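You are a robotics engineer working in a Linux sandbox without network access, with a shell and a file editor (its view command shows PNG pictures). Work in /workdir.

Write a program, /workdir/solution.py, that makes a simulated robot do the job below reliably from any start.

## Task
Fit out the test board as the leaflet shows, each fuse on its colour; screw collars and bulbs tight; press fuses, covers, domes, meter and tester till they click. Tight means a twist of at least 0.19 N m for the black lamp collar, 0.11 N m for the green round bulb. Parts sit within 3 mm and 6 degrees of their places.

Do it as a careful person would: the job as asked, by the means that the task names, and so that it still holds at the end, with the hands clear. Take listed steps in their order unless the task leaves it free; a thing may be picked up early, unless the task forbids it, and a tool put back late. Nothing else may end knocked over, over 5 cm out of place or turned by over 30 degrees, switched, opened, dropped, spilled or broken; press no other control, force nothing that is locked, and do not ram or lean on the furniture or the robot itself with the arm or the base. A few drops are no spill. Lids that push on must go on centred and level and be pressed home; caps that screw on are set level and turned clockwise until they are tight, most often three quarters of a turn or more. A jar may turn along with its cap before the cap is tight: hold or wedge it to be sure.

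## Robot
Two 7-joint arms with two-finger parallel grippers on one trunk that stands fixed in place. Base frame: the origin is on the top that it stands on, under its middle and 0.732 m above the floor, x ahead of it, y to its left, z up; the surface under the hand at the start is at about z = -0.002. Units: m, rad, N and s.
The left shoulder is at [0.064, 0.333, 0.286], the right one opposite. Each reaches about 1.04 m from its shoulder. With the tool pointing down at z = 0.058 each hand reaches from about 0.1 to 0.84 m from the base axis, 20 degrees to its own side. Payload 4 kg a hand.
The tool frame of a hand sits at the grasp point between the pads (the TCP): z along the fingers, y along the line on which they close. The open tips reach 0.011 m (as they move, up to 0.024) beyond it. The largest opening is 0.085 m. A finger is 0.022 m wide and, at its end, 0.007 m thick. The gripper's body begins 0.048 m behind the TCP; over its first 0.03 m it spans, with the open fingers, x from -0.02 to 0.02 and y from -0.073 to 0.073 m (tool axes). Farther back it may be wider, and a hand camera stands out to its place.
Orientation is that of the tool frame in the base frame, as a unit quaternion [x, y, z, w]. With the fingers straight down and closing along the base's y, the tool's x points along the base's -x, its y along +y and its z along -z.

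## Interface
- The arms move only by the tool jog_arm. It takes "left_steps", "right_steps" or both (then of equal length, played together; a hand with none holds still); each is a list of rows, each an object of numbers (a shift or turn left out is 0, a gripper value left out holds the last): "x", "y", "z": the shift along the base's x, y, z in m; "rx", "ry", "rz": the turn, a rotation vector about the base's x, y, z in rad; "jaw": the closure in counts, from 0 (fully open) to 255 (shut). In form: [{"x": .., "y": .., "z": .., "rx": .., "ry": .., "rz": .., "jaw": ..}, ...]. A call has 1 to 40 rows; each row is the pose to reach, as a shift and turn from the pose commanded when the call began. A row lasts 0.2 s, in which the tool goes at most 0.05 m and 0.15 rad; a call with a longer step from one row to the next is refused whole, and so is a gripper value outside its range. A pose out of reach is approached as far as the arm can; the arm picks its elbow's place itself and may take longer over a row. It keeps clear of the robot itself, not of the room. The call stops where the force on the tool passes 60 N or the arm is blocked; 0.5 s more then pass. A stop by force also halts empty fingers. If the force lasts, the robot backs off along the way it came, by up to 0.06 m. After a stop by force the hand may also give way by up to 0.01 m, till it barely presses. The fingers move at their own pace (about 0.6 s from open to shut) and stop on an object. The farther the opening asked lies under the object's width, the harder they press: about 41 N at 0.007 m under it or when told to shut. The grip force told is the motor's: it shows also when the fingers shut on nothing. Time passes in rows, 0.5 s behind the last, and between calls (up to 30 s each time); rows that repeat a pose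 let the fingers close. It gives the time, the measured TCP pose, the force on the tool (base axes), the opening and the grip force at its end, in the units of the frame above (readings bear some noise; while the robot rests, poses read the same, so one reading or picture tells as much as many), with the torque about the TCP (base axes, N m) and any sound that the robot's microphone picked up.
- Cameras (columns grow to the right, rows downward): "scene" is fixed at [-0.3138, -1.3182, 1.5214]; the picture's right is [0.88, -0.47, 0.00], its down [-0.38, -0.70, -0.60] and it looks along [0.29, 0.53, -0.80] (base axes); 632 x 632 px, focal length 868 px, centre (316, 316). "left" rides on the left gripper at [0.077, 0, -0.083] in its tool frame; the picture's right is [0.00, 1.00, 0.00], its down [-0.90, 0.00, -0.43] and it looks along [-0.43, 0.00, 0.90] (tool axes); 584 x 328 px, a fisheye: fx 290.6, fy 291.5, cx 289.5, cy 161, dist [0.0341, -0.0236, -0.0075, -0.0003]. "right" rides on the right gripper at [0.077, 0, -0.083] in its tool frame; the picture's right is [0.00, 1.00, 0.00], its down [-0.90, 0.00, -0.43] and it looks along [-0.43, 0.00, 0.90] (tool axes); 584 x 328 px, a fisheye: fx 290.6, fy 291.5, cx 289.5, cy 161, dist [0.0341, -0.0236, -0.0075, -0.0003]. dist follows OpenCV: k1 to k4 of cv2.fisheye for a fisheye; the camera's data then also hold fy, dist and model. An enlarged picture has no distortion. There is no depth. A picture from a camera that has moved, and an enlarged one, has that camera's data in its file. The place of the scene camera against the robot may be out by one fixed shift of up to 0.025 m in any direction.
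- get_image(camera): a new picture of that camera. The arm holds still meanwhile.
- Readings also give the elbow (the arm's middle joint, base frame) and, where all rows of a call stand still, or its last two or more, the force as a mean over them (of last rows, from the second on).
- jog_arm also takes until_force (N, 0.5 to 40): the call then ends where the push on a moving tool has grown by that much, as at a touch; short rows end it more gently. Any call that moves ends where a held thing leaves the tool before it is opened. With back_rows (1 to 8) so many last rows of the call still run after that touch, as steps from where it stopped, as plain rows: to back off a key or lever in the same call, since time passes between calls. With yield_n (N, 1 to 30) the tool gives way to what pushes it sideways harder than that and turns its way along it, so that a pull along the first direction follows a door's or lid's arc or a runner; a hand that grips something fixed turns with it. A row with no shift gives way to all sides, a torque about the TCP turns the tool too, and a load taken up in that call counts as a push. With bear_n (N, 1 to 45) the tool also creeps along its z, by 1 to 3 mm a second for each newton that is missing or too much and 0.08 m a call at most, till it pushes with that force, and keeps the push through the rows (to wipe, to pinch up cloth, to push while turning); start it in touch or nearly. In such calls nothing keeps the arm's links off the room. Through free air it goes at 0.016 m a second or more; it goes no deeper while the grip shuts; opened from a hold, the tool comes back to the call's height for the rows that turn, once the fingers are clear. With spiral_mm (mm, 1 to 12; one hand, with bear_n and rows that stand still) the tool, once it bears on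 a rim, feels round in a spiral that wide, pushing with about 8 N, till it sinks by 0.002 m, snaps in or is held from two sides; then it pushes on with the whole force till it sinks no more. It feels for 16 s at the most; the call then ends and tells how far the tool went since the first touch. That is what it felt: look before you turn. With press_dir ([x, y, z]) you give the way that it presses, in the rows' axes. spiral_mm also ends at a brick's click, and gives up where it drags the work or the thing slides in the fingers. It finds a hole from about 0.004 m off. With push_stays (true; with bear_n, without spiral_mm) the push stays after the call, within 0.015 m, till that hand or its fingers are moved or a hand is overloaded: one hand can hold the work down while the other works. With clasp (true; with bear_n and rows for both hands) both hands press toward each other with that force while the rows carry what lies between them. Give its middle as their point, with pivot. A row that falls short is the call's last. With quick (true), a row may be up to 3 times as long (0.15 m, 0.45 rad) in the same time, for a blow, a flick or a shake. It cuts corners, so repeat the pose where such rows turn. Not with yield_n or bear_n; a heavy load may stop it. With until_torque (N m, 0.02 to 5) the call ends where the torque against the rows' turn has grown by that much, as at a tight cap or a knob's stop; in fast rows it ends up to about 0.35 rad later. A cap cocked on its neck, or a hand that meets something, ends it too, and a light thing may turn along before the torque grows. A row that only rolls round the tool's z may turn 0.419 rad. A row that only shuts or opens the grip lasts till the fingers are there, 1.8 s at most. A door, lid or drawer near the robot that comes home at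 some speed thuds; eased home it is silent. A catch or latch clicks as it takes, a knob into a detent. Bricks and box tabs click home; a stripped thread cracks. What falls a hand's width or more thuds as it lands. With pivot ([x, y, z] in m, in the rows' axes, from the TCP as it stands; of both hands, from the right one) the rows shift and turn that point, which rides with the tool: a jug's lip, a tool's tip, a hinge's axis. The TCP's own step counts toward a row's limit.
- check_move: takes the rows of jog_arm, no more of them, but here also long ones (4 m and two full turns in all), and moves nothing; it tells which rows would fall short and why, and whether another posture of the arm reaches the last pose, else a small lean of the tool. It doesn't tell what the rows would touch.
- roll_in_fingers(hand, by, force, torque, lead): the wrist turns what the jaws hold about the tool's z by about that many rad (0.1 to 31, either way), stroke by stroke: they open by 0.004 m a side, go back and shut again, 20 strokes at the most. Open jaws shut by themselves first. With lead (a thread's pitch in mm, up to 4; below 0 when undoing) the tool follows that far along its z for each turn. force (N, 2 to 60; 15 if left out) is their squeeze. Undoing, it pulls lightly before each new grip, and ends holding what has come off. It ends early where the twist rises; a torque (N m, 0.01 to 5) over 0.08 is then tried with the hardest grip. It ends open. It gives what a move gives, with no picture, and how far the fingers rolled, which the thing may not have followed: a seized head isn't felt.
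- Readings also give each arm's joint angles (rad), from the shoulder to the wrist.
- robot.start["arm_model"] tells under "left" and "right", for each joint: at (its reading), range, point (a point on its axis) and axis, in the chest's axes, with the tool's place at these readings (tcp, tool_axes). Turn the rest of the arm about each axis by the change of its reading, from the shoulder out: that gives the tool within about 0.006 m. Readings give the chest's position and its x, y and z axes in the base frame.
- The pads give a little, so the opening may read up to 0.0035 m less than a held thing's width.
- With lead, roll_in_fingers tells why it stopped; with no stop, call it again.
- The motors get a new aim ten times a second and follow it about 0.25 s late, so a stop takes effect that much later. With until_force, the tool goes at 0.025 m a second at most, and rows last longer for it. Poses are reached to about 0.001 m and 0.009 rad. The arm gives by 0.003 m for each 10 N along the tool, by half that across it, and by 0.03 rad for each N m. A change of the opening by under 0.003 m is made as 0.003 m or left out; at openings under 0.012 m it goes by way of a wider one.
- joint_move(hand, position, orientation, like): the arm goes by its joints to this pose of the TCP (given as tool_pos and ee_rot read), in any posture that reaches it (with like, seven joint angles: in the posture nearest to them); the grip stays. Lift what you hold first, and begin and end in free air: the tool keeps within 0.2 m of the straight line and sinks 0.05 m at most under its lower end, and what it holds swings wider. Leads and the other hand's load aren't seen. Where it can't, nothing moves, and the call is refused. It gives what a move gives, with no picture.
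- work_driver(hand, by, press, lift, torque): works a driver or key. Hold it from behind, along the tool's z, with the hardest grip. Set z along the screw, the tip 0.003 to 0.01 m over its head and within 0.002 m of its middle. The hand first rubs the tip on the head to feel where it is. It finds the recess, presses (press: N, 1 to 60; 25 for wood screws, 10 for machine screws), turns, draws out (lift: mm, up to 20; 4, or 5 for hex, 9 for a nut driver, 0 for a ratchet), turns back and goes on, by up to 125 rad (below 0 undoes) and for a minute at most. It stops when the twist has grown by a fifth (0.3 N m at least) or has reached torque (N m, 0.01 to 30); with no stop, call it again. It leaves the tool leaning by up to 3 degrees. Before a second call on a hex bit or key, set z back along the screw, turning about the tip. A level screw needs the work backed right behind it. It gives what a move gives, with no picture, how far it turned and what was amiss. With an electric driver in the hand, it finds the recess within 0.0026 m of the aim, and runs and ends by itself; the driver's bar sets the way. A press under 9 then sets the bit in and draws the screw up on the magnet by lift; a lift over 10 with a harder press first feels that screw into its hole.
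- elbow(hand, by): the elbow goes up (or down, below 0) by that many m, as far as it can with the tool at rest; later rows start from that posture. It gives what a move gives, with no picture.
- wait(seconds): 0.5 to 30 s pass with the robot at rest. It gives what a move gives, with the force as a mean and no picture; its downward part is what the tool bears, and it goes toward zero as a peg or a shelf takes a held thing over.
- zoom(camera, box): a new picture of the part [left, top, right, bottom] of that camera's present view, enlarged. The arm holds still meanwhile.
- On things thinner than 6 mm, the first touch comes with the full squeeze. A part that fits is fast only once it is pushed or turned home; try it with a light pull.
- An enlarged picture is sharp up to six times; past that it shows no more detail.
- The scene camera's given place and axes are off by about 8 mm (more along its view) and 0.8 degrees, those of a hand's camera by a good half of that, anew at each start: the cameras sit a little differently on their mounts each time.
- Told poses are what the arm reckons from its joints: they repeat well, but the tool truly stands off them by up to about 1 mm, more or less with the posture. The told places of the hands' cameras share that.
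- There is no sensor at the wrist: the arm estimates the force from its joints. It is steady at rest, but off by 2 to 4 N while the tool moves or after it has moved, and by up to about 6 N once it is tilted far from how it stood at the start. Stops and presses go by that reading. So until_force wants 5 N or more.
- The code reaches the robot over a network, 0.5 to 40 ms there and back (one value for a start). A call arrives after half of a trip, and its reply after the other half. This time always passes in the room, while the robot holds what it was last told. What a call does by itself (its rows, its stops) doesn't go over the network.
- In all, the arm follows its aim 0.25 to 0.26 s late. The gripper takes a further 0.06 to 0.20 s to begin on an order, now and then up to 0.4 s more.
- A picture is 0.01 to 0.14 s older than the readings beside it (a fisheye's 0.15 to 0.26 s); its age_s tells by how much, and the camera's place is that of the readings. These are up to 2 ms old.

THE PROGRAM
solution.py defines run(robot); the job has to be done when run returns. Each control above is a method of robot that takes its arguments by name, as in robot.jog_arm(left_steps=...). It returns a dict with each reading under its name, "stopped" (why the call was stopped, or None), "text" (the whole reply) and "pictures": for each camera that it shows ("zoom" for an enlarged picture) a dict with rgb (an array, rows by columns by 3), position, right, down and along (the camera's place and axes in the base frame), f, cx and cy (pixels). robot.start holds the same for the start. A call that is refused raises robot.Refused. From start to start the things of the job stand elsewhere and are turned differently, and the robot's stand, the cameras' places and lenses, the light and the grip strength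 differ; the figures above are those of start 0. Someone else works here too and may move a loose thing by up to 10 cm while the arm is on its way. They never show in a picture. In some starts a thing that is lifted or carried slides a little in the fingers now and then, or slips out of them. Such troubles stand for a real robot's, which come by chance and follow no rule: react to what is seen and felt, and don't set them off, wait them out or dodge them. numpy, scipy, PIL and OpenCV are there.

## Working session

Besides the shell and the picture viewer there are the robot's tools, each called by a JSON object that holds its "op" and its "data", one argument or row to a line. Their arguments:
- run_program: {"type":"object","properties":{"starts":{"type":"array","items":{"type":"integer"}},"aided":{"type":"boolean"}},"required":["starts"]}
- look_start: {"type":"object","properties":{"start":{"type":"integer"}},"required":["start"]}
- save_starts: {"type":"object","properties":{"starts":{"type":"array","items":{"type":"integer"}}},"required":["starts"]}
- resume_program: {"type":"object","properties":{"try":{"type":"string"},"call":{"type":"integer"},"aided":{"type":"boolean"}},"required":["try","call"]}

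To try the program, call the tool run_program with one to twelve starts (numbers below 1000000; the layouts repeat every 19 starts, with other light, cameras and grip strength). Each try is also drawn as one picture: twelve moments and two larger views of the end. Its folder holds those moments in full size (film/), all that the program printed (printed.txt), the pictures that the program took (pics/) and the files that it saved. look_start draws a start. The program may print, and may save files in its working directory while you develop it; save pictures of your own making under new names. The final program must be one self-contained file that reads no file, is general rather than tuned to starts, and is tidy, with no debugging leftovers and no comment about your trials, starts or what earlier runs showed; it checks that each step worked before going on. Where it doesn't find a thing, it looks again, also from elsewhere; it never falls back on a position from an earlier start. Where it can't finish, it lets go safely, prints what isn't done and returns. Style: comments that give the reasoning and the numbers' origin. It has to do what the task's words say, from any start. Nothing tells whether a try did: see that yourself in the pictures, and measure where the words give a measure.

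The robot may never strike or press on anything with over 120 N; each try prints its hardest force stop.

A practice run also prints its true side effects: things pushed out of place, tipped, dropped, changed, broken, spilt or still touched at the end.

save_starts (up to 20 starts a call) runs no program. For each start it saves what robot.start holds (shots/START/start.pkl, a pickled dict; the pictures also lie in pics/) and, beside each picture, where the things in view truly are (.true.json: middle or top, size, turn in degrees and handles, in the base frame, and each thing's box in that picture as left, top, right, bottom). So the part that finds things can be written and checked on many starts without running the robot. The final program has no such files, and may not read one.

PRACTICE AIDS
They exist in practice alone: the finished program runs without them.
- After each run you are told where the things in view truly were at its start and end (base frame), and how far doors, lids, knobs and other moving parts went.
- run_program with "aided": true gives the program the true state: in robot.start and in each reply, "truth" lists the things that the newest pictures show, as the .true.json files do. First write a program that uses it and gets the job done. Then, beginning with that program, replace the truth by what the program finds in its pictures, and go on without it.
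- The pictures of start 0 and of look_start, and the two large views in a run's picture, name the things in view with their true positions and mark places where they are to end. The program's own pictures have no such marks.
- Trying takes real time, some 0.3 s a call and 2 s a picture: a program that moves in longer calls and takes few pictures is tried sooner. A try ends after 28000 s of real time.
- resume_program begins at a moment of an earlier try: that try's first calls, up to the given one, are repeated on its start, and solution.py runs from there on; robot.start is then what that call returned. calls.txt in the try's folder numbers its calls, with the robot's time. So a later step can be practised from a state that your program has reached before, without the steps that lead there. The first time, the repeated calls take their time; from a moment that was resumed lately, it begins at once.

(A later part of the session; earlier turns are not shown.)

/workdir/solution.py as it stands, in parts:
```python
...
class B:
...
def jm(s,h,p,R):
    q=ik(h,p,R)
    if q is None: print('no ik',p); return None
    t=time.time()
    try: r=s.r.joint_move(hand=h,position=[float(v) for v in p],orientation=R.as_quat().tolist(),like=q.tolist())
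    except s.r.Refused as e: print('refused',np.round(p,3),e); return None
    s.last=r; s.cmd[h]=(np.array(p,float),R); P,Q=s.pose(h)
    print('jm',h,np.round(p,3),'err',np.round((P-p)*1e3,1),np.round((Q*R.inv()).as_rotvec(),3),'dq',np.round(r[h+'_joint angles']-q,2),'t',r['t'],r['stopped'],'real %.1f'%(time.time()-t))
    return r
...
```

View /workdir/view/a.png

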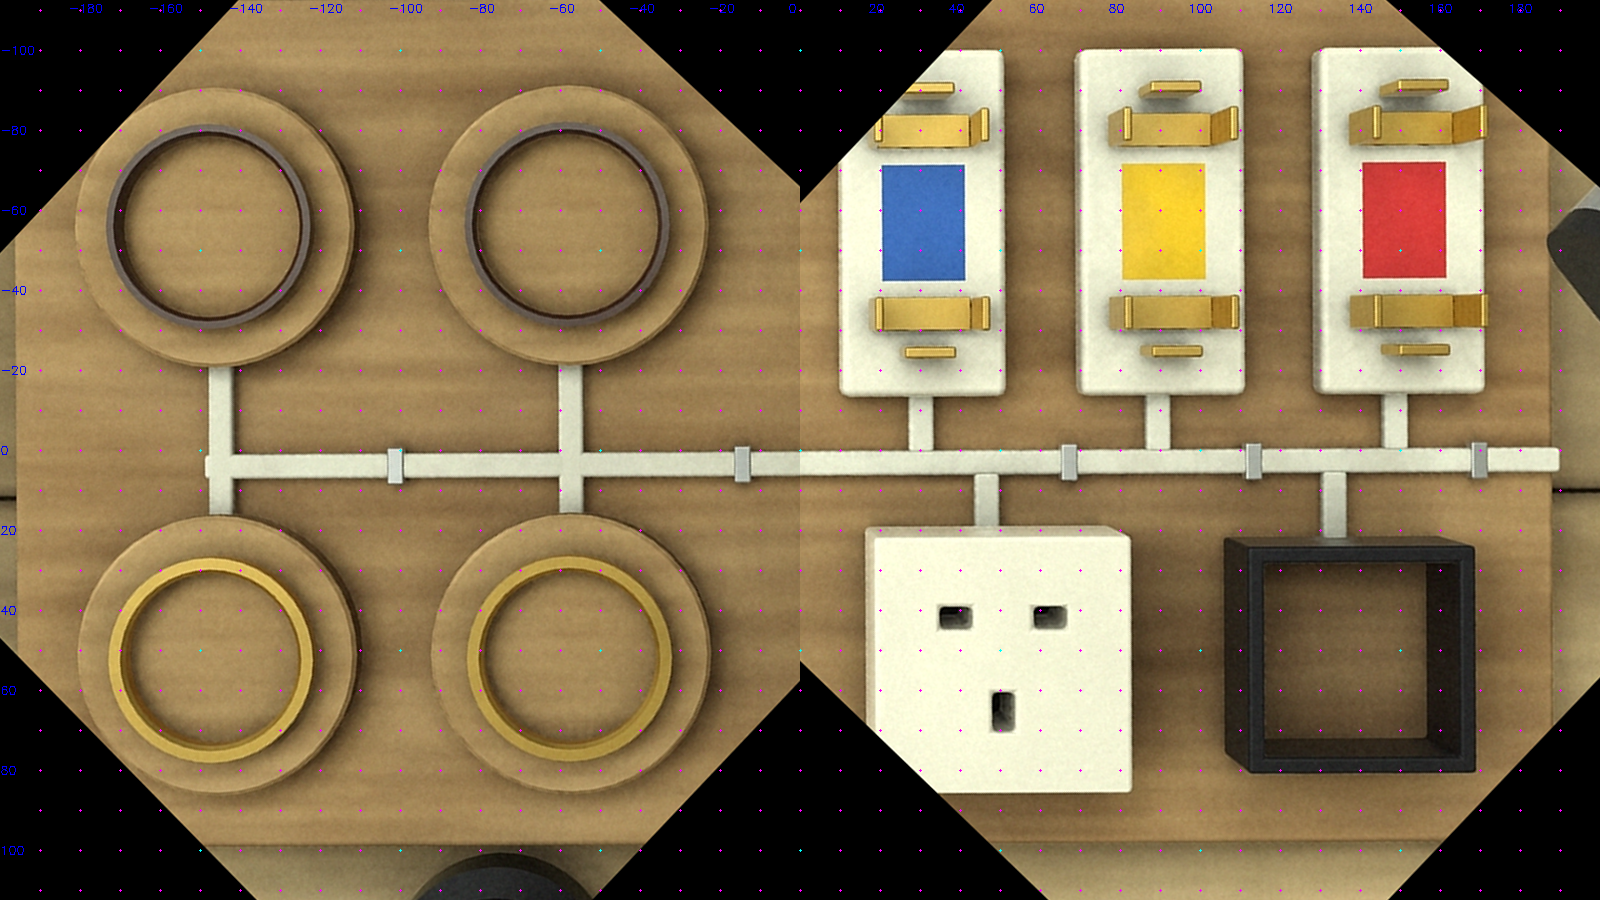

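```bash
cd /workdir; mkdir -p src; cat > src/00_head.py <<'E'
"""Fit out the test board as its leaflet shows."""
import itertools

import cv2
import numpy as np
from scipy.optimize import least_squares
from scipy.spatial import ConvexHull
from scipy.spatial.transform import Rotation

MM = 0.001
DEG = np.pi / 180
UP = np.array([0.0, 0.0, 1.0])
HANDS = ("left", "right")


# ----------------------------------------------------------------------------
# Poses, as 4 x 4 matrices
# ----------------------------------------------------------------------------

def unit(v):
    v = np.asarray(v, float)
    return v / np.maximum(np.linalg.norm(v, axis=-1, keepdims=True), 1e-12)


def frame(position=(0, 0, 0), axes=np.eye(3)):
    pose = np.eye(4)
    pose[:3, :3], pose[:3, 3] = axes, position
    return pose


def shift(x=0.0, y=0.0, z=0.0):
    return frame((x, y, z))


def turn(x=0.0, y=0.0, z=0.0):
    """A pure turn, given as a rotation vector."""
    return frame(axes=cv2.Rodrigues(np.array([x, y, z], float))[0])


def inverse(pose):
    return frame(-pose[:3, :3].T @ pose[:3, 3], pose[:3, :3].T)


def carry(pose, points):
    """Points of a frame, expressed in that frame's parent."""
    return np.asarray(points, float) @ pose[:3, :3].T + pose[:3, 3]


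def nudged(pose, step):
    """The pose after a shift and a turn (six numbers) in its own axes."""
    return pose @ shift(*step[:3]) @ turn(*step[3:])


def step_between(a, b):
    """The step for which nudged(a, step) is b."""
    rel = inverse(a) @ b
    return np.r_[rel[:3, 3], Rotation.from_matrix(rel[:3, :3]).as_rotvec()]


def heading(pose):
    return np.arctan2(pose[1, 0], pose[0, 0])


def wrap(angle, period=2 * np.pi):
    return (angle + period / 2) % period - period / 2

E
cat > src/10_shape.py <<'E'

# ----------------------------------------------------------------------------
# Shapes: each thing is a few convex solids, given in mm in its own frame
# ----------------------------------------------------------------------------

def block(x, y, z, fillet=0.0):
    """Corner points of a box between the given limits, with rounded edges if asked."""
    corners = np.array(list(itertools.product(*[(a + fillet, b - fillet) for a, b in (x, y, z)])), float)
    if not fillet:
        return corners
    ball = [(np.cos(b) * np.cos(a), np.cos(b) * np.sin(a), np.sin(b))
            for a in np.arange(0, 360, 30) * DEG for b in np.arange(-90, 91, 30) * DEG]
    return (corners[:, None] + fillet * np.array(ball)).reshape(-1, 3)


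def span(middle, width):
    return middle - width / 2, middle + width / 2


def lathe(profile, x=0.0, y=0.0, sides=48):
    """Points of a body turned about z from (radius, height) pairs."""
    a = np.arange(sides) * 2 * np.pi / sides
    return np.vstack([np.c_[x + r * np.cos(a), y + r * np.sin(a), np.full(sides, z)] for r, z in profile])


def spread(sizes, spacing):
    """Spread samples evenly over items of these sizes: the item of each, and how far into it it lies."""
    ends = np.cumsum(sizes)
    marks = np.arange(spacing / 2, ends[-1], spacing)
    item = np.searchsorted(ends, marks)
    return item, 1 - (ends[item] - marks) / sizes[item]


class Shape:
    """Samples of a thing's edges and coloured faces, and the solids that can hide them."""

    def __init__(self, solids, spacing=1.5):
        """solids: (points, colour) pairs. A flat set of points is a mark or a hole's mouth on a top face."""
        edges, faces, self.colours, self.hulls, self.corners = [], [], [], [], []
        for points, colour in solids:
            flat = np.ptp(points[:, 2]) == 0
            if flat:
                # Sink a mark into its face, so that only its outline stays in sight.
                points = np.vstack([points + (0, 0, 0.1), points - (0, 0, 0.6)])
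            hull = ConvexHull(points * MM)
            edges.append(self._edges(hull, spacing * MM))
            faces.append(self._faces(hull, 2 * spacing * MM))
            self.colours += [colour] * len(faces[-1])
            self.hulls.append(np.unique(hull.equations.round(6), axis=0))
            self.corners.append(hull.points[hull.vertices])
        self.solid = np.concatenate([np.full(len(e), i) for i, e in enumerate(edges)])
        self.edge, self.tangent, self.side_a, self.side_b = np.vstack(edges).transpose(1, 0, 2)
        # Facets that stand for a curved face meet at 30 degrees at most; they show only as an outline.
        self.sharp = np.sum(self.side_a * self.side_b, 1) < np.cos(35 * DEG)
        self.spot, self.facing = np.vstack(faces).transpose(1, 0, 2)
        self.colours = np.array(self.colours)
        outer = ~self._buried(self.spot + 0.05 * MM * self.facing)
        self.spot, self.facing, self.colours = self.spot[outer], self.facing[outer], self.colours[outer]
        self.outline = np.vstack(self.corners)

    @staticmethod
    def _edges(hull, spacing):
        normals = hull.equations[:, :3]
        face, corner = np.nonzero(hull.neighbors > np.arange(len(normals))[:, None])
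        a, b = normals[face], normals[hull.neighbors[face, corner]]
        start = hull.points[hull.simplices[face, (corner + 1) % 3]]
        run = hull.points[hull.simplices[face, (corner + 2) % 3]] - start
        i, part = spread(np.linalg.norm(run, axis=1) * (np.sum(a * b, 1) < 1 - 1e-7), spacing)
        return np.stack([start[i] + part[:, None] * run[i], unit(run[i]), a[i], b[i]], 1)

    @staticmethod
    def _faces(hull, spacing):
        a, b, c = hull.points[hull.simplices].transpose(1, 0, 2)
        i, part = spread(np.linalg.norm(np.cross(b - a, c - a), axis=1) / 2, spacing ** 2)
        across = (np.arange(len(i)) * 0.618034 % 1)[:, None]  # golden-ratio steps scatter evenly
        spot = a[i] + np.sqrt(part)[:, None] * (b[i] - a[i] + across * (c[i] - b[i]))
        return np.stack([spot, hull.equations[i, :3]], 1)

    def _buried(self, points):
        return np.any([np.all(points @ h[:, :3].T + h[:, 3] < 0, 1) for h in self.hulls], 0)

    def hides(self, points, eye):
        """Which of the points (own frame) are hidden from the eye by this shape."""
        rays = unit(eye - points)
        hidden = np.zeros(len(points), bool)
        for planes, corners in zip(self.hulls, self.corners):
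            middle = corners.mean(0)
            size = np.linalg.norm(corners - middle, axis=1).max()
            near = np.flatnonzero(~hidden & (np.linalg.norm(np.cross(middle - points, rays), axis=1) < size))
            # Each solid is shrunk by 0.06 mm so that it does not hide its own skin.
            height = points[near] @ planes[:, :3].T + planes[:, 3] + 0.06 * MM
            rate = rays[near] @ planes[:, :3].T + 1e-12
            enters = np.where(rate < 0, -height / rate, 0).max(1)
            leaves = np.where(rate > 0, -height / rate, np.inf).min(1)
            hidden[near[enters < leaves]] = True
        return hidden

    def edges_facing(self, eye):
        to_eye = eye - self.edge
        a, b = np.sum(self.side_a * to_eye, 1) > 0, np.sum(self.side_b * to_eye, 1) > 0
        return np.flatnonzero(np.where(self.sharp, a | b, a != b))

    def spots_seen(self, eye):
        i = np.flatnonzero(np.sum(self.facing * unit(eye - self.spot), 1) > 0.3)
        return i[~self.hides(self.spot[i], eye)]

E
cat > src/20_view.py <<'E'

# ----------------------------------------------------------------------------
# Pictures, and fitting a shape to them
# ----------------------------------------------------------------------------

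def sample(image, pixels):
    """Image values at sub-pixel places (rows x columns x 2)."""
    return cv2.remap(image, pixels.astype(np.float32), None, cv2.INTER_LINEAR, borderMode=cv2.BORDER_REPLICATE)


class View:
    """An enlarged (pinhole) picture, its camera's pose, and which of its pixels show the scene."""

    def __init__(self, picture, mount_error=np.eye(4)):
        self.rgb = picture["rgb"]
        axes = Rotation.from_matrix(np.c_[picture["right"], picture["down"], picture["along"]]).as_matrix()
        self.told = frame(picture["position"], axes)
        self.pose = self.told @ mount_error
        self.f = picture["f"]
        self.centre = np.array([picture["cx"], picture["cy"]]) - 0.5  # told from the pixel's corner
        self.free = np.zeros(self.rgb.shape[:2], np.uint8)
        self.free[3:-3, 3:-3] = 1
        # On a logarithmic scale an edge is as strong in shade as in light; 25 counts damp the grain.
        self.log = np.log(self.rgb.astype(np.float32) + 25)

    def project(self, points):
        local = (points - self.pose[:3, 3]) @ self.pose[:3, :3]
        return self.f * local[..., :2] / np.maximum(local[..., 2:], 5 * MM) + self.centre

    def on_plane(self, pixels, z):
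        """Where the rays of these pixels meet the level plane at height z."""
        slopes = (np.asarray(pixels, float) - self.centre) / self.f
        rays = np.concatenate([slopes, np.ones_like(slopes[..., :1])], -1) @ self.pose[:3, :3].T
        return self.pose[:3, 3] + rays * (z - self.pose[2, 3]) / np.minimum(rays[..., 2:], -0.01)

    def scale_at(self, point):
        """Pixels per metre at a point."""
        return self.f / max((point - self.pose[:3, 3]) @ self.pose[:3, 2], 0.03)

    def shows(self, pixels):
        col, row = np.moveaxis(np.clip(np.rint(pixels), 0, len(self.free) - 1).astype(int), -1, 0)
        return self.free[row, col] > 0

    def blank(self, corners):
        """Leave out the pixels that a convex solid covers."""
        if np.any((corners - self.pose[:3, 3]) @ self.pose[:3, 2] > 0.02):
            pixels = np.clip(self.project(corners), -20000, 20000).astype(np.int32)
            cv2.fillConvexPoly(self.free, cv2.convexHull(pixels), 0)

    def edge_samples(self, shape, pose, most=1500):
        """The shape's edge samples in sight: their indices, pixels and normals in the picture."""
        eye = carry(inverse(pose), self.pose[:3, 3])
        i = shape.edges_facing(eye)
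        i = i[self.shows(self.project(carry(pose, shape.edge[i])))]
        # An edge seen nearly end on has no direction in the picture.
        i = i[np.abs(np.sum(shape.tangent[i] * unit(eye - shape.edge[i]), 1)) < 0.94]
        i = i[::1 + len(i) // (2 * most)]
        i = i[~shape.hides(shape.edge[i], eye)]
        pixels = self.project(carry(pose, shape.edge[i]))
        along = unit(self.project(carry(pose, shape.edge[i] + 0.1 * MM * shape.tangent[i])) - pixels)
        return i, pixels, along[:, ::-1] * (1, -1)

    def edge_peaks(self, pixels, normals, reach):
        """Along each normal, the four strongest changes of colour: offsets (px) and strengths (0 to 1)."""
        stride = max(reach / 14, 0.7)
        offsets = np.arange(-16, 17) * stride
        smooth = cv2.GaussianBlur(self.log, (0, 0), max(0.6 * stride, 0.7))
        line = pixels[:, None] + offsets[:, None] * normals[:, None]
        aside = 2 * stride * (normals[:, ::-1] * (1, -1))[:, None]
        profile = sum(sample(smooth, line + k * aside) for k in (-1, 0, 1)) / 3
        change = np.linalg.norm(profile[:, 2:] - profile[:, :-2], axis=2)
        before, here, after = change[:, :-2], change[:, 1:-1], change[:, 2:]
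        peak = np.where((here > before) & (here >= after), here, 0)
        place = offsets[2:-2] + stride * np.clip((after - before) / (4 * here - 2 * (before + after) + 1e-9), -1, 1)
        best = np.argsort(-peak, 1)[:, :4]
        peak, place = np.take_along_axis(peak, best, 1), np.take_along_axis(place, best, 1)
        return place, peak ** 4 / (peak ** 4 + 0.1 ** 4)  # wood grain stays under about 0.06


def fit(shape, views, pose, doubt, reach, anchor=np.eye(4), guess=None):
    """Move a shape till its edges lie on the pictures' edges.

    The pose may differ from guess (the starting pose if left out) by about doubt: three shifts and three
    turns in the frame anchor, which rides with the shape. reach (m) is how far off an edge may be at first.
    Returns the pose and the share of the edges in sight that were found.
    """
    guess = (pose if guess is None else guess) @ anchor
    stiffness = np.diag(1 / np.square(doubt))
    support = 0.0
    for width in np.geomspace(reach, min(reach, 0.6 * MM), 4):
        slopes, places, strengths, grain = [], [], [], []
        pivot = pose @ anchor
        for view in views:
            i, pixels, normals = view.edge_samples(shape, pose)
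            if len(i) < 8:
                continue
            local = carry(inverse(anchor), shape.edge[i])
            scale = view.scale_at(carry(pivot, local.mean(0)))
            moved = [view.project(carry(nudged(pivot, 1e-5 * axis), local)) - pixels for axis in np.eye(6)]
            slopes.append(np.sum(np.array(moved) * normals, 2).T / (1e-5 * scale))
            place, strength = view.edge_peaks(pixels, normals, 1.5 * width * scale)
            places.append(place / scale)
            strengths.append(strength)
            grain.append(np.full((len(i), 1), 1 / scale))
        if not slopes:
            return pose, 0.0
        slopes, places, strengths, grain = map(np.vstack, (slopes, places, strengths, grain))
        drift, step = step_between(guess, pivot), np.zeros(6)
        for blur in np.geomspace(0.7 * width, 0.35 * width, 10):
            # Each sample is drawn to the peaks near it; one with no peak nearby counts for little.
            blur = np.hypot(blur, 0.6 * grain)
            pull = strengths * np.exp(-0.5 * ((places - (slopes @ step)[:, None]) / blur) ** 2)
            total = pull.sum(1) + 1e-9
            weight = total / (total + 0.3) / blur[:, 0] ** 2 / 10  # neighbouring samples err together
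            step = np.linalg.solve((slopes.T * weight) @ slopes + stiffness,
                                   (slopes.T * weight) @ ((pull * places).sum(1) / total) - stiffness @ drift)
        pose = nudged(pivot, step) @ inverse(anchor)
        miss = np.abs(places - (slopes @ step)[:, None])
        support = float(np.mean(np.max(strengths * (miss < np.hypot(0.5 * MM, 1.2 * grain)), 1)))
    return pose, support

E
cat > src/15_things.py <<'E'

# All measures below (mm) were taken from enlarged hand-camera pictures of the things.
# Board frame: origin under its middle on the bench, x toward the lamps' side, y toward the fuses' end.
BOARD_TOP = 15.0
ROW = 52.0
FUSE_Y = (34.0, 92.0, 150.0)
RING_Y = (-52.0, -138.0)
SOCKET_Y, METER_Y = 50.0, 136.0


def board_solids():
    t = BOARD_TOP
    solids = [(block((-100, 100), (-190, 190), (0, t)), "wood"),
              (block(span(6, 6), (-142, 192), (t, t + 3)), "white"),
              (block(span(ROW, 62), span(SOCKET_Y, 62), (t, t + 24)), "white"),
              (block(span(ROW, 52), span(METER_Y, 52), (t, t + 22)), "black"),
              (block(span(ROW, 45), span(METER_Y, 45), (t + 22, t + 22)), "any"),
              (block(span(ROW + 11, 9.6), span(SOCKET_Y, 5.6), (t + 24, t + 24)), "any")]
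    for side in (-1, 1):
        solids.append((block(span(ROW - 11, 5.6), span(SOCKET_Y + 11 * side, 8), (t + 24, t + 24)), "any"))
    for y in FUSE_Y:
        solids += [(block(span(-ROW, 84), span(y, 40), (t, t + 8)), "white"),
                   (block(span(-ROW, 28), span(y, 20), (t + 8, t + 8)), "any")]
        for end, side in itertools.product((-1, 1), repeat=2):
            solids.append((block(span(-ROW + 22 * end, 8), span(y + 12.5 * side, 2), (t + 8, t + 26)), "any"))
    for y in RING_Y:
        for x, outer, inner in ((-ROW, 24.5, 22.5), (ROW, 24.5, 21.5)):
            solids += [(lathe([(34, t), (34, t + 8)], x, y), "wood"),
                       (lathe([(outer, t + 8), (outer, t + 13)], x, y), "any"),
                       (lathe([(inner, t + 13)], x, y), "any")]
    return solids

E
cat > build.py <<'E'
import glob,sys
src=''.join(open(f).read() for f in sorted(glob.glob('/workdir/src/*.py')))
open('/workdir/lib.py','w').write(src)
if len(sys.argv)>1:
    extra=''.join(open(f).read() for f in sys.argv[1:] if f!='final')
    open('/workdir/solution.py','w').write(src.rstrip('\n')+'\n'+extra)
E
cat > dev.py <<'E'
import pickle,os,sys,time
os.system('python3 /workdir/build.py')
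from lib import *
np.set_printoptions(precision=2,suppress=True,linewidth=220)
def draw(view,items,k=1,im=None,col=(255,0,255)):
    im=cv2.resize(view.rgb,None,fx=k,fy=k,interpolation=cv2.INTER_CUBIC) if im is None else im
    for shape,pose in items:
        i,p,n=view.edge_samples(shape,pose)
        for u in np.rint((p+.5)*k-.5).astype(int):
            if 0<=u[1]<im.shape[0] and 0<=u[0]<im.shape[1]: im[u[1],u[0]]=col
    return im
def show(ims,n,name='/workdir/view/a.png',k=1):
    ims=list(ims); ims+=[ims[0]*0]*(-len(ims)%n)
    im=np.vstack([np.hstack(ims[i:i+n]) for i in range(0,len(ims),n)])
    if k!=1: im=cv2.resize(im,None,fx=k,fy=k,interpolation=cv2.INTER_AREA)
    cv2.imwrite(name,im[...,::-1])
def toolpose(p): return frame(p['tp'],Rotation.from_quat(p['tq']).as_matrix())
def fitgeo(shape,obs,reach=1.0,ids=None):
    """per solid: how its six limits (x0 x1 y0 y1 z0 z1) should move. obs: (view,pose)"""
    D={}
    for v,pose in obs:
        i,pix,nrm=v.edge_samples(shape,pose,most=99999)
        if len(i)<3: continue
        X=shape.edge[i]; sc=v.scale_at(carry(pose,X.mean(0)))
        J=np.array([np.sum((v.project(carry(pose,X+1e-5*a))-pix)*nrm,1) for a in np.eye(3)]).T/(1e-5*sc)
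        pl,st=v.edge_peaks(pix,nrm,1.5*reach*MM*sc); pl=pl/sc/MM
        for s in np.unique(shape.solid[i]):
            m=shape.solid[i]==s; c=shape.corners[s]; u=(X[m]-c.min(0))/np.ptp(c,axis=0)
            D.setdefault(s,[]).append((np.stack([J[m]*(1-u),J[m]*u],2).reshape(-1,6),pl[m],st[m]))
    for s in sorted(D):
        if ids is not None and s not in ids: continue
        A,pl,st=[np.vstack(x) for x in zip(*D[s])]; d=np.zeros(6)
        for b in np.geomspace(reach,.15,40):
            pull=st*np.exp(-.5*((pl-(A@d)[:,None])/b)**2); t=pull.sum(1)+1e-9; w=t/(t+.3)
            d=np.linalg.solve((A.T*w)@A+.05*np.eye(6),(A.T*w)@((pull*pl).sum(1)/t))
        c=shape.corners[s]/MM; L=np.c_[c.min(0),c.max(0)]+d.reshape(3,2)
        print('%2d mid %7.2f %7.2f size %7.2f %7.2f z %6.2f %6.2f'%(s,*L.mean(1)[:2],*np.diff(L)[:2,0],*L[2]),'d',d,'n',len(A),'sup %.2f'%np.mean(t>.3))
E
cat > exp/geo_board.py <<'E'
import sys; sys.path.insert(0,'/workdir')
from dev import *
S=pickle.load(open('runs/006_start4/shots.pkl','rb'))
t=time.time(); B=Shape(board_solids(),3); print(time.time()-t,len(B.edge),len(B.spot))
err={'right':nudged(np.eye(4),np.array([2,-2,1.4,0,8,-5])*1e-3),'left':nudged(np.eye(4),np.array([.5,1,-3,-10,-3,-5])*1e-3)}
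P0=shift(.34,-.14,-.006)@turn(z=14.3*DEG)@shift(-.003,-.0043)
rel=pickle.load(open('exp/rel4.pkl','rb')) if os.path.exists('exp/rel4.pkl') else None
obs=[];out=[];sup=[]
for k in range(17):
    V=[View(p,err[p['hand']]) for p in S[3*k:3*k+3]]
    for v in V:
        for sg in(-1,1): v.blank(carry(toolpose(S[3*k]),block((-16,16),(sg*38,sg*80),(-50,16))*MM))
    if rel is None: P,s=fit(B,V[:1],P0,[.01]*3+[.02]*3,.005)
    else: P=V[0].told@rel[k]
    P,s=fit(B,V,P,[.01]*3+[.02]*3,.002)
    out.append(inverse(V[0].told)@P); obs+=[(v,P) for v in V]; sup.append(s)
    if rel is None: print(k,step_between(P0,P)*1e3,s)
print(np.array(sup),time.time()-t)
pickle.dump(out,open('exp/rel4.pkl','wb'))
pickle.dump([inverse(v.pose)@P for v,P in obs[::3]],open('exp/incam4.pkl','wb'))
fitgeo(B,[o for i,o in enumerate(obs) if i%3],float(sys.argv[1]))
show([draw(obs[i][0],[(B,obs[i][1])],1.5) for i in (4,26)],2)
E
python3 exp/geo_board.py 1.5
```

```text
0.0707089900970459 5186 5624
0 [-1.69 -2.71  8.22 -1.14 -6.42  0.58] 0.8239935040473938
1 [-6.57 -1.97  6.39 -4.92 -5.17  1.09] 0.7410603761672974
2 [-4.91  1.01  7.66 -5.46 -3.08  2.  ] 0.782484233379364
3 [-3.73  1.35  7.96 -6.   -0.68  0.52] 0.8449581265449524
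4 [-3.32  1.43  7.4  -9.49  8.95  0.02] 0.8328446745872498
5 [ 1.39  1.47  7.45 -1.69  8.24  0.35] 0.8336986303329468
6 [ 0.88 -1.55  7.81  1.3   0.63  1.62] 0.8104615211486816
7 [ 0.43  0.17  8.07  3.41  5.08 -0.27] 0.8355752229690552
8 [-3.13 -5.15  6.38 -0.1  -2.51  1.51] 0.736375629901886
9 [-0.7  -0.63  7.73  5.17  8.06 -0.53] 0.8281315565109253
10 [-3.83  0.69 -2.17 -5.74 -6.82 -3.29] 0.8222786784172058
11 [ -2.33   1.1   -2.81 -10.27   1.41  -4.95] 0.7868536114692688
12 [-1.68  0.02 -3.04 -8.45 -0.66 -5.87] 0.7770817875862122
13 [-1.28  0.97 -2.88 -5.    9.23 -5.63] 0.8376095294952393
14 [ 0.34  0.08 -2.29 -0.06 10.72 -3.63] 0.8233081698417664
15 [-1.41 -2.03 -2.45  6.89  2.   -3.6 ] 0.8239405751228333
16 [-2.77 -1.74 -2.56  5.96 -0.89 -3.51] 0.8408426642417908
[0.82 0.74 0.78 0.84 0.83 0.83 0.81 0.84 0.74 0.83 0.82 0.79 0.78 0.84 0.82 0.82 0.84] 4.5668675899505615
 0 mid    1.88   -0.03 size  196.84  379.31 z  -1.21  14.51 d [ 3.45  0.3   0.31 -0.38 -1.21 -0.49] n 4725 sup 0.50
 1 mid    6.26   24.63 size    5.78  331.37 z  17.93  17.94 d [ 0.37  0.15  0.94 -1.69  2.93 -0.06] n 6421 sup 0.84
 2 mid   51.89   50.12 size   59.89   59.84 z  18.20  38.94 d [ 0.94 -1.17  1.2  -0.96  3.2  -0.06] n 2659 sup 0.76
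 3 mid   51.71  135.30 size   53.37   53.20 z  16.18  35.43 d [-0.97  0.4  -1.3  -0.1   1.18 -1.57] n 1836 sup 0.63
 4 mid   52.06  135.48 size   46.15   46.12 z  36.40  35.09 d [-0.52  0.63 -1.08  0.04  0.   -2.01] n 1004 sup 0.69
 5 mid   62.90   50.12 size    9.15    5.24 z  38.40  38.86 d [ 0.13 -0.32  0.3  -0.06  0.   -0.24] n 181 sup 0.78
 6 mid   40.88   39.07 size    5.12    7.55 z  38.40  38.84 d [ 0.12 -0.37  0.3  -0.15  0.   -0.26] n 218 sup 0.70
 7 mid   40.85   61.10 size    5.06    7.59 z  38.40  38.97 d [ 0.12 -0.42  0.31 -0.1   0.   -0.13] n 196 sup 0.70
 8 mid  -52.16   34.01 size   83.82   39.84 z  16.91  22.43 d [-0.07 -0.25  0.09 -0.07  1.91 -0.57] n 2609 sup 0.71
 9 mid  -52.22   34.07 size   28.03   20.02 z  22.40  23.68 d [-0.24 -0.21  0.06  0.08  0.    0.58] n 724 sup 0.97
10 mid  -74.19   22.57 size    7.73   -0.09 z  23.57  39.57 d [-0.05 -0.32  2.12  0.03  0.57 -1.43] n 390 sup 0.66
11 mid  -74.10   46.59 size    7.64    1.79 z  24.36  39.51 d [ 0.08 -0.28  0.19 -0.02  1.36 -1.49] n 301 sup 0.60
12 mid  -30.07   21.56 size    7.61    1.33 z  23.56  39.33 d [ 0.12 -0.26  0.39 -0.28  0.56 -1.67] n 514 sup 0.64
13 mid  -30.15   46.63 size    7.74    1.78 z  24.05  39.51 d [-0.02 -0.28  0.24  0.02  1.05 -1.49] n 323 sup 0.62
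14 mid  -52.20   92.14 size   83.80   39.67 z  16.78  22.52 d [-0.1  -0.29  0.31 -0.02  1.78 -0.48] n 1936 sup 0.75
15 mid  -52.26   92.13 size   27.95   19.94 z  22.40  23.73 d [-0.24 -0.29  0.16  0.1   0.    0.63] n 528 sup 0.94
16 mid  -74.11   79.65 size    7.43    1.81 z  23.89  39.68 d [ 0.18 -0.39  0.24  0.05  0.89 -1.32] n 283 sup 0.64
17 mid  -74.10  104.37 size    7.63    1.58 z  23.70  39.58 d [ 0.09 -0.28  0.08 -0.34  0.7  -1.42] n 271 sup 0.60
18 mid  -30.18   79.59 size    7.80    1.55 z  23.85  39.49 d [-0.08 -0.28  0.32 -0.14  0.85 -1.51] n 283 sup 0.64
19 mid  -30.12  104.32 size    7.70    1.20 z  23.20  39.28 d [ 0.03 -0.27  0.21 -0.58  0.2  -1.72] n 275 sup 0.66
20 mid  -52.22  150.20 size   83.91   39.79 z  17.29  22.47 d [-0.17 -0.26  0.3   0.09  2.29 -0.53] n 1649 sup 0.72
21 mid  -52.28  150.21 size   28.00   20.05 z  22.40  23.93 d [-0.28 -0.29  0.18  0.23  0.    0.83] n 396 sup 0.93
22 mid  -74.16  137.58 size    7.62    1.38 z  23.89  39.32 d [ 0.03 -0.36  0.39 -0.23  0.89 -1.68] n 280 sup 0.64
23 mid  -74.16  161.75 size    7.91    0.03 z  24.28  39.99 d [-0.12 -0.2   0.24 -1.73  1.28 -1.01] n 234 sup 0.52
24 mid  -30.16  137.81 size    7.61    1.91 z  24.09  39.95 d [ 0.03 -0.36  0.36  0.27  1.09 -1.05] n 366 sup 0.62
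25 mid  -30.19  162.45 size    7.73    1.36 z  24.12  39.55 d [-0.06 -0.32  0.28 -0.37  1.12 -1.45] n 327 sup 0.66
26 mid  -52.17  -52.00 size   68.03   68.06 z  15.43  22.40 d [-0.18 -0.15 -0.03  0.03  0.43 -0.6 ] n 2054 sup 0.82
27 mid  -52.17  -51.97 size   45.52   45.58 z  20.01  28.41 d [ 1.57 -1.91  1.74 -1.68 -2.99  0.41] n 1378 sup 0.70
28 mid  -52.17  -51.98 size   45.54   45.57 z  27.40  28.40 d [-0.44  0.09 -0.26  0.31  0.    0.3 ] n 917 sup 0.89
29 mid   51.79  -51.96 size   67.72   68.08 z  15.30  22.30 d [-0.07 -0.35  0.    0.08  0.3  -0.7 ] n 2111 sup 0.72
30 mid   51.93  -51.99 size   49.08   49.13 z  23.36  28.34 d [-0.11 -0.03 -0.05  0.08  0.36  0.34] n 1404 sup 0.82
31 mid   51.53  -52.02 size   42.59   41.51 z  27.40  27.20 d [-0.26 -0.67  0.73 -0.77 -0.   -0.9 ] n 879 sup 0.62
32 mid  -52.10 -138.07 size   68.00   68.10 z  15.35  22.36 d [-0.1  -0.1  -0.12 -0.02  0.35 -0.64] n 1536 sup 0.83
33 mid  -52.11 -138.07 size   45.50   45.60 z  20.88  28.30 d [ 1.64 -1.86  1.63 -1.77 -2.12  0.3 ] n 1084 sup 0.65
34 mid  -52.11 -138.07 size   45.51   45.61 z  27.40  28.30 d [-0.37  0.15 -0.38  0.23  0.    0.2 ] n 675 sup 0.85
35 mid   51.94 -138.10 size   67.92   68.16 z  15.18  22.21 d [-0.02 -0.1  -0.18 -0.03  0.18 -0.79] n 1598 sup 0.83
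36 mid   52.00 -138.15 size   49.08   49.14 z  23.19  28.21 d [-0.04  0.04 -0.22 -0.08  0.19  0.21] n 1081 sup 0.83
37 mid   52.13 -138.21 size   41.47   42.03 z  27.40  26.87 d [ 0.9  -0.63  0.28 -0.7   0.   -1.23] n 635 sup 0.64
```

View /workdir/view/a.png

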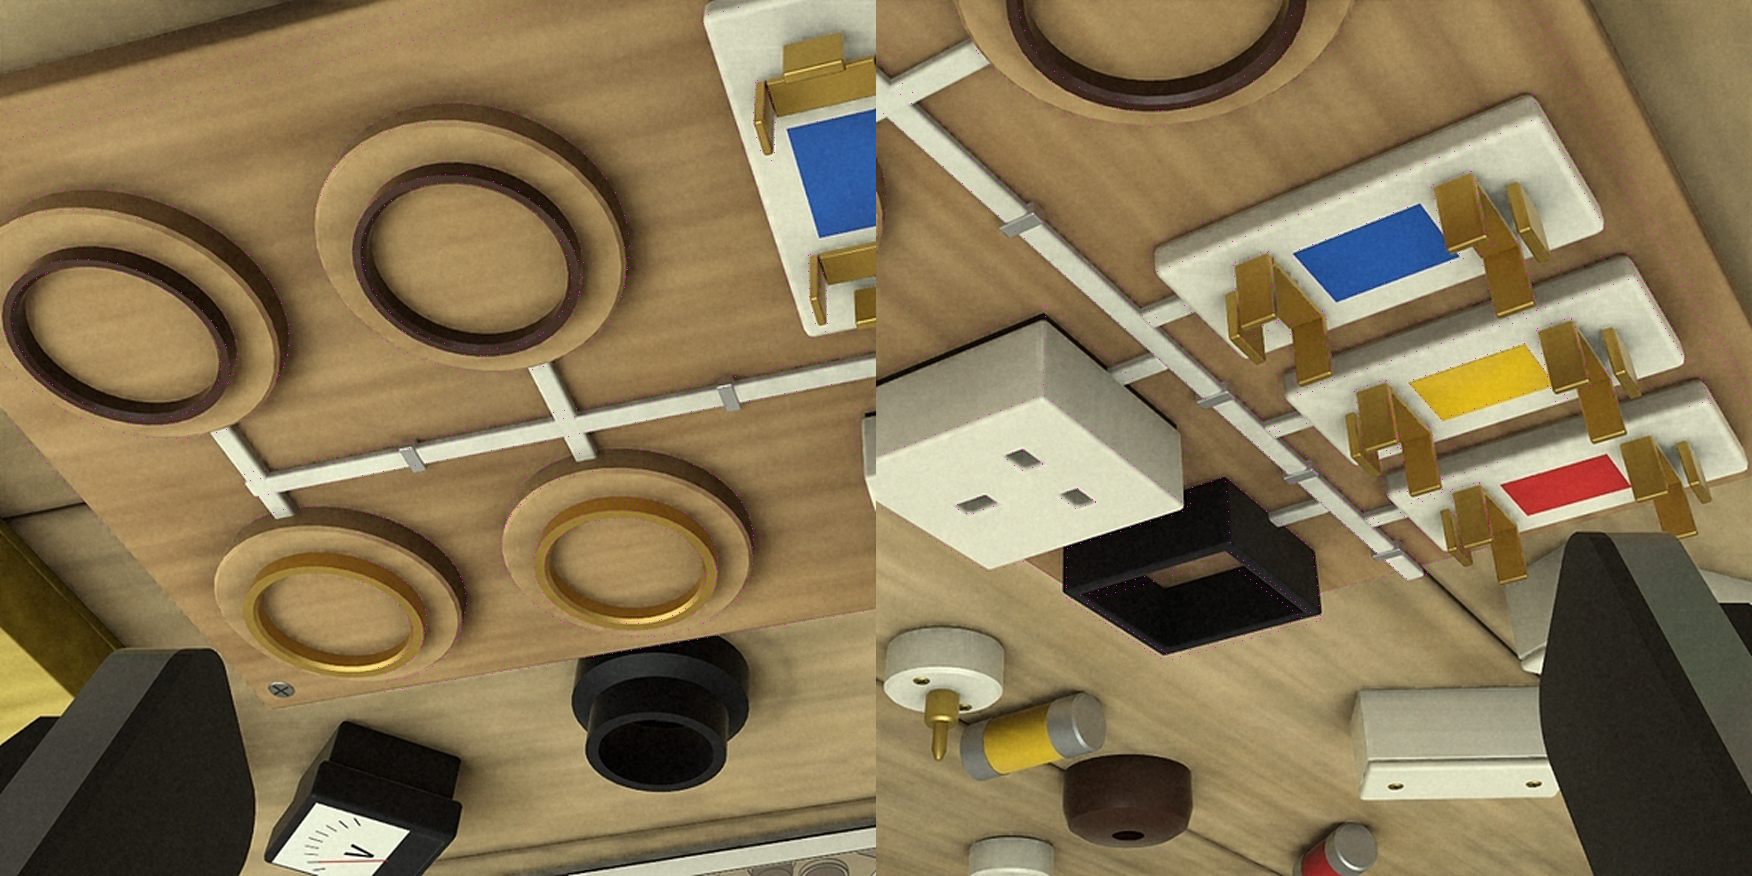

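```bash
cd /workdir; python3 - <<'E'
s=open('src/15_things.py').read()
s=s.replace("(-100, 100), (-190","(-105, 100), (-190").replace("span(ROW, 62), span(SOCKET_Y, 62)","span(ROW, 60), span(SOCKET_Y, 60)")
s=s.replace("t + 26","t + 25").replace("12.5 * side, 2)","12.4 * side, 1.8)").replace("t + 13","t + 14").replace("(-ROW, 24.5, 22.5)","(-ROW, 25, 22.8)")
s=s.replace("span(ROW, 52), span(METER_Y, 52), (t, t + 22)","span(ROW, 53.5), span(METER_Y, 53.5), (t, t + 22)").replace("span(ROW, 45), span(METER_Y, 45)","span(ROW, 46), span(METER_Y, 46)").replace("50.0, 136.0","50.0, 135.0")
s=s.replace("9.6), span(SOCKET_Y, 5.6)","9.2), span(SOCKET_Y, 5.2)").replace("11, 5.6), span(SOCKET_Y + 11 * side, 8)","11, 5.2), span(SOCKET_Y + 11 * side, 7.6)")
open('src/15_things.py','w').write(s)
E
python3 exp/geo_board.py 1.0 | grep -E '^( [0-9]|1[15]|2[16789]|3[0167]) |^\[' 
```

```text
[0.88 0.79 0.83 0.87 0.89 0.86 0.85 0.88 0.76 0.86 0.87 0.83 0.78 0.87 0.88 0.86 0.88] 3.5753424167633057
 0 mid   -1.65   -0.25 size  203.80  379.24 z  -0.90  14.79 d [ 1.46  0.25  0.13 -0.63 -0.9  -0.21] n 4616 sup 0.52
 1 mid    6.28   23.95 size    5.77  332.27 z  18.08  18.07 d [ 0.39  0.16 -0.18 -1.91  3.08  0.07] n 6545 sup 0.85
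 2 mid   51.95   50.07 size   59.91   59.83 z  18.20  38.95 d [-0.   -0.1   0.16 -0.01  3.2  -0.05] n 2581 sup 0.87
 3 mid   51.86  135.28 size   53.39   53.21 z  15.94  35.15 d [-0.09 -0.2   0.42  0.14  0.94 -1.85] n 1887 sup 0.71
 4 mid   51.87  135.41 size   45.65   46.09 z  36.40  34.97 d [ 0.04 -0.31  0.36  0.46  0.   -2.13] n 1015 sup 0.77
 5 mid   63.00   50.07 size    9.18    5.27 z  38.40  38.90 d [ 0.01 -0.01  0.03  0.1   0.   -0.2 ] n 181 sup 0.86
 6 mid   40.92   39.09 size    5.18    7.65 z  38.40  38.94 d [-0.07 -0.09  0.07  0.12  0.   -0.16] n 200 sup 0.79
 7 mid   40.92   61.13 size    5.11    7.64 z  38.40  38.95 d [-0.04 -0.13  0.1   0.15  0.   -0.15] n 180 sup 0.80
 8 mid  -52.16   33.98 size   83.90   39.86 z  17.34  22.73 d [-0.11 -0.21  0.05 -0.09  2.34 -0.27] n 2625 sup 0.72
 9 mid  -52.20   34.06 size   28.05   20.03 z  22.40  23.98 d [-0.23 -0.18  0.04  0.07  0.    0.88] n 726 sup 1.00
11 mid  -74.17   46.55 size    7.62    1.77 z  24.43  39.96 d [ 0.01 -0.36  0.16  0.14  1.43 -0.04] n 320 sup 0.64
15 mid  -52.23   92.12 size   27.96   19.95 z  22.40  23.89 d [-0.21 -0.25  0.15  0.09  0.    0.79] n 529 sup 0.99
21 mid  -52.23  150.19 size   28.02   20.05 z  22.40  23.97 d [-0.24 -0.22  0.17  0.22  0.    0.87] n 397 sup 0.99
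26 mid  -52.16  -52.00 size   68.08   68.07 z  15.88  22.89 d [-0.2  -0.13 -0.04  0.03  0.88 -0.11] n 2033 sup 0.83
27 mid  -52.15  -51.99 size   49.06   49.08 z  23.98  28.94 d [ 0.32 -0.62  0.47 -0.45  0.98 -0.06] n 1501 sup 0.90
28 mid  -52.15  -51.99 size   45.55   45.62 z  28.40  28.86 d [-0.13 -0.18 -0.    0.02  0.   -0.24] n 936 sup 0.88
29 mid   51.84  -52.01 size   67.83   68.08 z  15.52  22.56 d [-0.07 -0.24 -0.05  0.03  0.52 -0.44] n 2082 sup 0.73
30 mid   51.95  -52.01 size   49.03   49.11 z  23.57  28.61 d [-0.07 -0.04 -0.07  0.05  0.57 -0.39] n 1461 sup 0.83
31 mid   51.96  -52.04 size   41.42   41.48 z  28.40  27.66 d [ 0.75 -0.83  0.73 -0.8  -0.   -1.44] n 880 sup 0.78
36 mid   51.99 -138.13 size   49.01   49.14 z  23.64  28.69 d [-0.01 -0.   -0.2  -0.06  0.64 -0.31] n 1150 sup 0.85
37 mid   51.99 -138.14 size   41.37   41.35 z  28.40  27.80 d [ 0.81 -0.82  0.68 -0.97 -0.   -1.3 ] n 650 sup 0.76
```

```bash
cd /workdir; cat > src/15_things.py <<'E'

# All measures below (mm) were taken from enlarged hand-camera pictures of the things.
# Board frame: origin under its middle on the bench, x toward the lamps' side, y toward the fuses' end.
BOARD_TOP, PLINTH_TOP, SOCKET_TOP = 16.0, 24.0, 39.0
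ROW = 52.0
FUSE_Y = (34.0, 92.0, 150.0)
RING_Y = (-52.0, -138.0)
SOCKET_Y, METER_Y = 50.0, 135.0


def board_solids():
    t, p, s = BOARD_TOP, PLINTH_TOP, SOCKET_TOP
    solids = [(block((-104, 100), (-190, 190), (0, t)), "wood"),
              (block(span(6.3, 5.8), (-142, 190), (t + 1.4, t + 2)), "white"),
              (block(span(ROW, 60), span(SOCKET_Y, 60), (t + 2, s)), "white"),
              (block(span(ROW, 53.4), span(METER_Y, 53.4), (t, 35)), "black"),
              (block(span(ROW, 45.4), span(METER_Y, 45.4), (35, 35)), "any"),
              (block(span(ROW + 11, 9.2), span(SOCKET_Y, 5.2), (s, s)), "any")]
    for side in (-1, 1):
        solids.append((block(span(ROW - 11, 5.2), span(SOCKET_Y + 11 * side, 7.6), (s, s)), "any"))
    for y in FUSE_Y:
        solids += [(block(span(-ROW, 84), span(y, 40), (t, p), 1.5), "white"),
                   (block(span(-ROW, 28), span(y, 20), (p, p)), "any")]
        for end, side in itertools.product((-1, 1), repeat=2):
            solids.append((block(span(-ROW + 22 * end, 7.7), span(y + 12.4 * side, 1.8), (p, 40)), "any"))
    for y in RING_Y:
        for x, inner in ((-ROW, 22.8), (ROW, 20.7)):
            solids += [(lathe([(34, t), (34, p)], x, y), "wood"),
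                       (lathe([(24.5, p), (24.5, p + 5)], x, y), "any"),
                       (lathe([(inner, p + 5)], x, y), "any")]
    return solids

E
python3 exp/geo_board.py 1.0 >/dev/null; python3 exp/geo_board.py 1.0 | grep -E '^( [0-9]|15|2[16789]|3[0167]) |^\['; python3 exp/geo_board.py 4.0 | grep -E '^ 0'
cat > exp/he.py <<'E'
import sys; sys.path.insert(0,'/workdir')
from dev import *
S=pickle.load(open('runs/006_start4/shots.pkl','rb')); C=pickle.load(open('exp/incam4.pkl','rb'))
def jac(h,q):
    th=np.array(q)*{'left':np.array([-1,1,1,1,1,1,1]),'right':np.array([1,1,-1,1,-1,1,-1])}[h]
    T=shift(.06,.33 if h=='left' else -.33,.286)
    for a,d,t in zip('zyzyzyz',(0,.4208,0,.3144,0,.3095,0),th): T=T@turn(**{a:t})@shift(z=d)
    return T
out={}
for h,ks in (('right',range(10)),('left',range(10,17))):
  T=[View(S[3*k]).told for k in ks]; P0=T[0]@C[ks[0]]
  for js in (1e-6,.002):
    def res(x):
        P=nudged(P0,x[6:12]); r=[]
        for t,k in zip(T,ks):
            D=jac(h,S[3*k]['q']+x[12:])@inverse(jac(h,S[3*k]['q']))
            r.append(step_between(P,nudged(D@t,x[:6])@C[k])/np.r_[[.0003]*3,[.001]*3])
        return np.r_[np.ravel(r),x[12:]/js,x[:6]/np.r_[[.005]*3,[.01]*3]]
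    x=least_squares(res,np.zeros(19),x_scale=.001).x; P=nudged(P0,x[6:12])
    print(h,'mount',x[:6]*1e3,'board',P[:3,3]*1e3,Rotation.from_matrix(P[:3,:3]).as_euler('xyz',degrees=True),'joints',x[12:]*1e3)
    r=res(x)[:-13].reshape(-1,6)*np.r_[[.3]*3,[1]*3]; print(r.std(0),abs(r).max(0))
    if js<1e-5: out[h]=nudged(np.eye(4),x[:6])
pickle.dump(out,open('exp/mount4.pkl','wb'))
E
python3 exp/he.py
```

```text
[0.87 0.85 0.88 0.88 0.89 0.86 0.87 0.88 0.82 0.88 0.87 0.88 0.86 0.88 0.88 0.86 0.87] 2.833549976348877
 0 mid   -1.54   -0.60 size  203.43  378.73 z  -1.43  15.45 d [ 0.74  0.18  0.03 -1.24 -1.43 -0.55] n 4656 sup 0.45
 1 mid    6.37   23.77 size    5.76  332.09 z  18.21  18.20 d [ 0.09  0.05 -0.28 -0.19  0.81  0.2 ] n 6522 sup 0.86
 2 mid   52.01   49.99 size   59.86   59.80 z  18.38  39.14 d [ 0.08 -0.06  0.09 -0.11  0.38  0.14] n 2557 sup 0.89
 3 mid   51.96  135.12 size   53.33   53.23 z  15.94  35.09 d [-0.01 -0.08  0.2   0.03 -0.06  0.09] n 1867 sup 0.77
 4 mid   51.96  135.20 size   45.69   45.89 z  34.40  35.02 d [-0.19  0.1  -0.05  0.44  0.   -0.08] n 1021 sup 0.74
 5 mid   63.03   50.00 size    9.19    5.29 z  38.40  39.14 d [ 0.04  0.03 -0.05  0.04  0.    0.04] n 181 sup 0.87
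 6 mid   40.97   39.04 size    5.21    7.67 z  38.40  39.14 d [-0.03 -0.02  0.01  0.07  0.    0.04] n 200 sup 0.79
 7 mid   40.99   61.05 size    5.13    7.68 z  38.40  39.10 d [ 0.03 -0.04  0.01  0.1   0.   -0.  ] n 180 sup 0.78
 8 mid  -52.11   33.99 size   84.01   39.92 z  16.30  23.62 d [-0.11 -0.1   0.03 -0.05  0.3  -0.38] n 1683 sup 0.91
 9 mid  -52.11   34.01 size   28.05   20.02 z  23.40  24.06 d [-0.14 -0.09 -0.    0.02  0.   -0.04] n 725 sup 1.00
15 mid  -52.11   92.05 size   27.96   19.93 z  23.40  23.88 d [-0.08 -0.13  0.08  0.01  0.   -0.22] n 528 sup 0.99
21 mid  -52.11  150.08 size   28.03   20.04 z  23.40  23.90 d [-0.12 -0.09  0.06  0.1   0.   -0.2 ] n 395 sup 1.00
26 mid  -52.11  -52.07 size   68.09   68.08 z  16.13  23.13 d [-0.16 -0.06 -0.11 -0.03  0.13 -0.87] n 2021 sup 0.83
27 mid  -52.10  -52.04 size   49.08   49.11 z  24.23  29.15 d [-0.14 -0.06 -0.09  0.01  0.23  0.15] n 1381 sup 0.89
28 mid  -52.08  -52.02 size   45.54   45.63 z  28.40  29.15 d [-0.05 -0.11 -0.04 -0.    0.    0.05] n 936 sup 0.88
29 mid   51.95  -52.07 size   67.97   68.08 z  15.96  22.98 d [-0.03 -0.06 -0.11 -0.03 -0.04 -1.02] n 2057 sup 0.75
30 mid   52.00  -52.06 size   49.05   49.12 z  23.99  29.00 d [-0.03  0.02 -0.12 -0.   -0.01 -0.  ] n 1404 sup 0.84
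31 mid   51.54  -52.06 size   42.52   41.55 z  28.40  28.03 d [-1.02  0.1  -0.13  0.02  0.   -1.07] n 802 sup 0.68
36 mid   52.04 -138.16 size   49.05   49.17 z  24.22  29.26 d [ 0.01  0.06 -0.25 -0.08  0.22  0.26] n 1080 sup 0.85
37 mid   52.03 -138.23 size   41.46   41.43 z  28.40  28.31 d [-0.    0.06 -0.25 -0.22  0.   -0.79] n 634 sup 0.76
 0 mid   -4.25   -0.63 size  208.84  378.77 z  -1.08  15.35 d [-4.67  0.16 -0.01 -1.24 -1.08 -0.65] n 4656 sup 0.58
right mount [ 6.2  -1.62  8.42  3.77  2.11  3.07] board [ 336.05 -145.39   -5.45] [ 0.1  -0.08 13.86] joints [ 0.  0. -0. -0.  0. -0. -0.]
[0.2  0.3  0.32 1.6  1.12 0.3 ] [0.34 0.53 0.64 2.43 2.67 0.6 ]
right mount [ 6.   -1.59  8.36  3.5   2.85  1.31] board [ 335.92 -144.86   -5.65] [ 0.15 -0.04 13.97] joints [-0.    1.95 -0.23 -0.66 -0.71 -0.26  0.15]
[0.1  0.13 0.13 0.76 0.93 0.23] [0.19 0.3  0.25 1.39 2.34 0.45]
left mount [-0.45  6.05 -4.8  -1.66 -0.73 -2.79] board [ 336.24 -145.17   -6.72] [ 0.25 -0.03 13.99] joints [-0. -0. -0.  0.  0.  0. -0.]
[0.05 0.07 0.13 0.76 1.1  0.27] [0.08 0.1  0.25 1.21 1.68 0.39]
left mount [-0.47  6.08 -4.88 -1.56 -0.88 -2.88] board [ 336.41 -145.09   -6.19] [ 0.23 -0.07 13.98] joints [-0.   -1.01 -0.08  0.22  0.46  0.26 -0.13]
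[0.07 0.04 0.11 0.79 0.99 0.26] [0.1  0.07 0.18 1.18 1.29 0.41]
```

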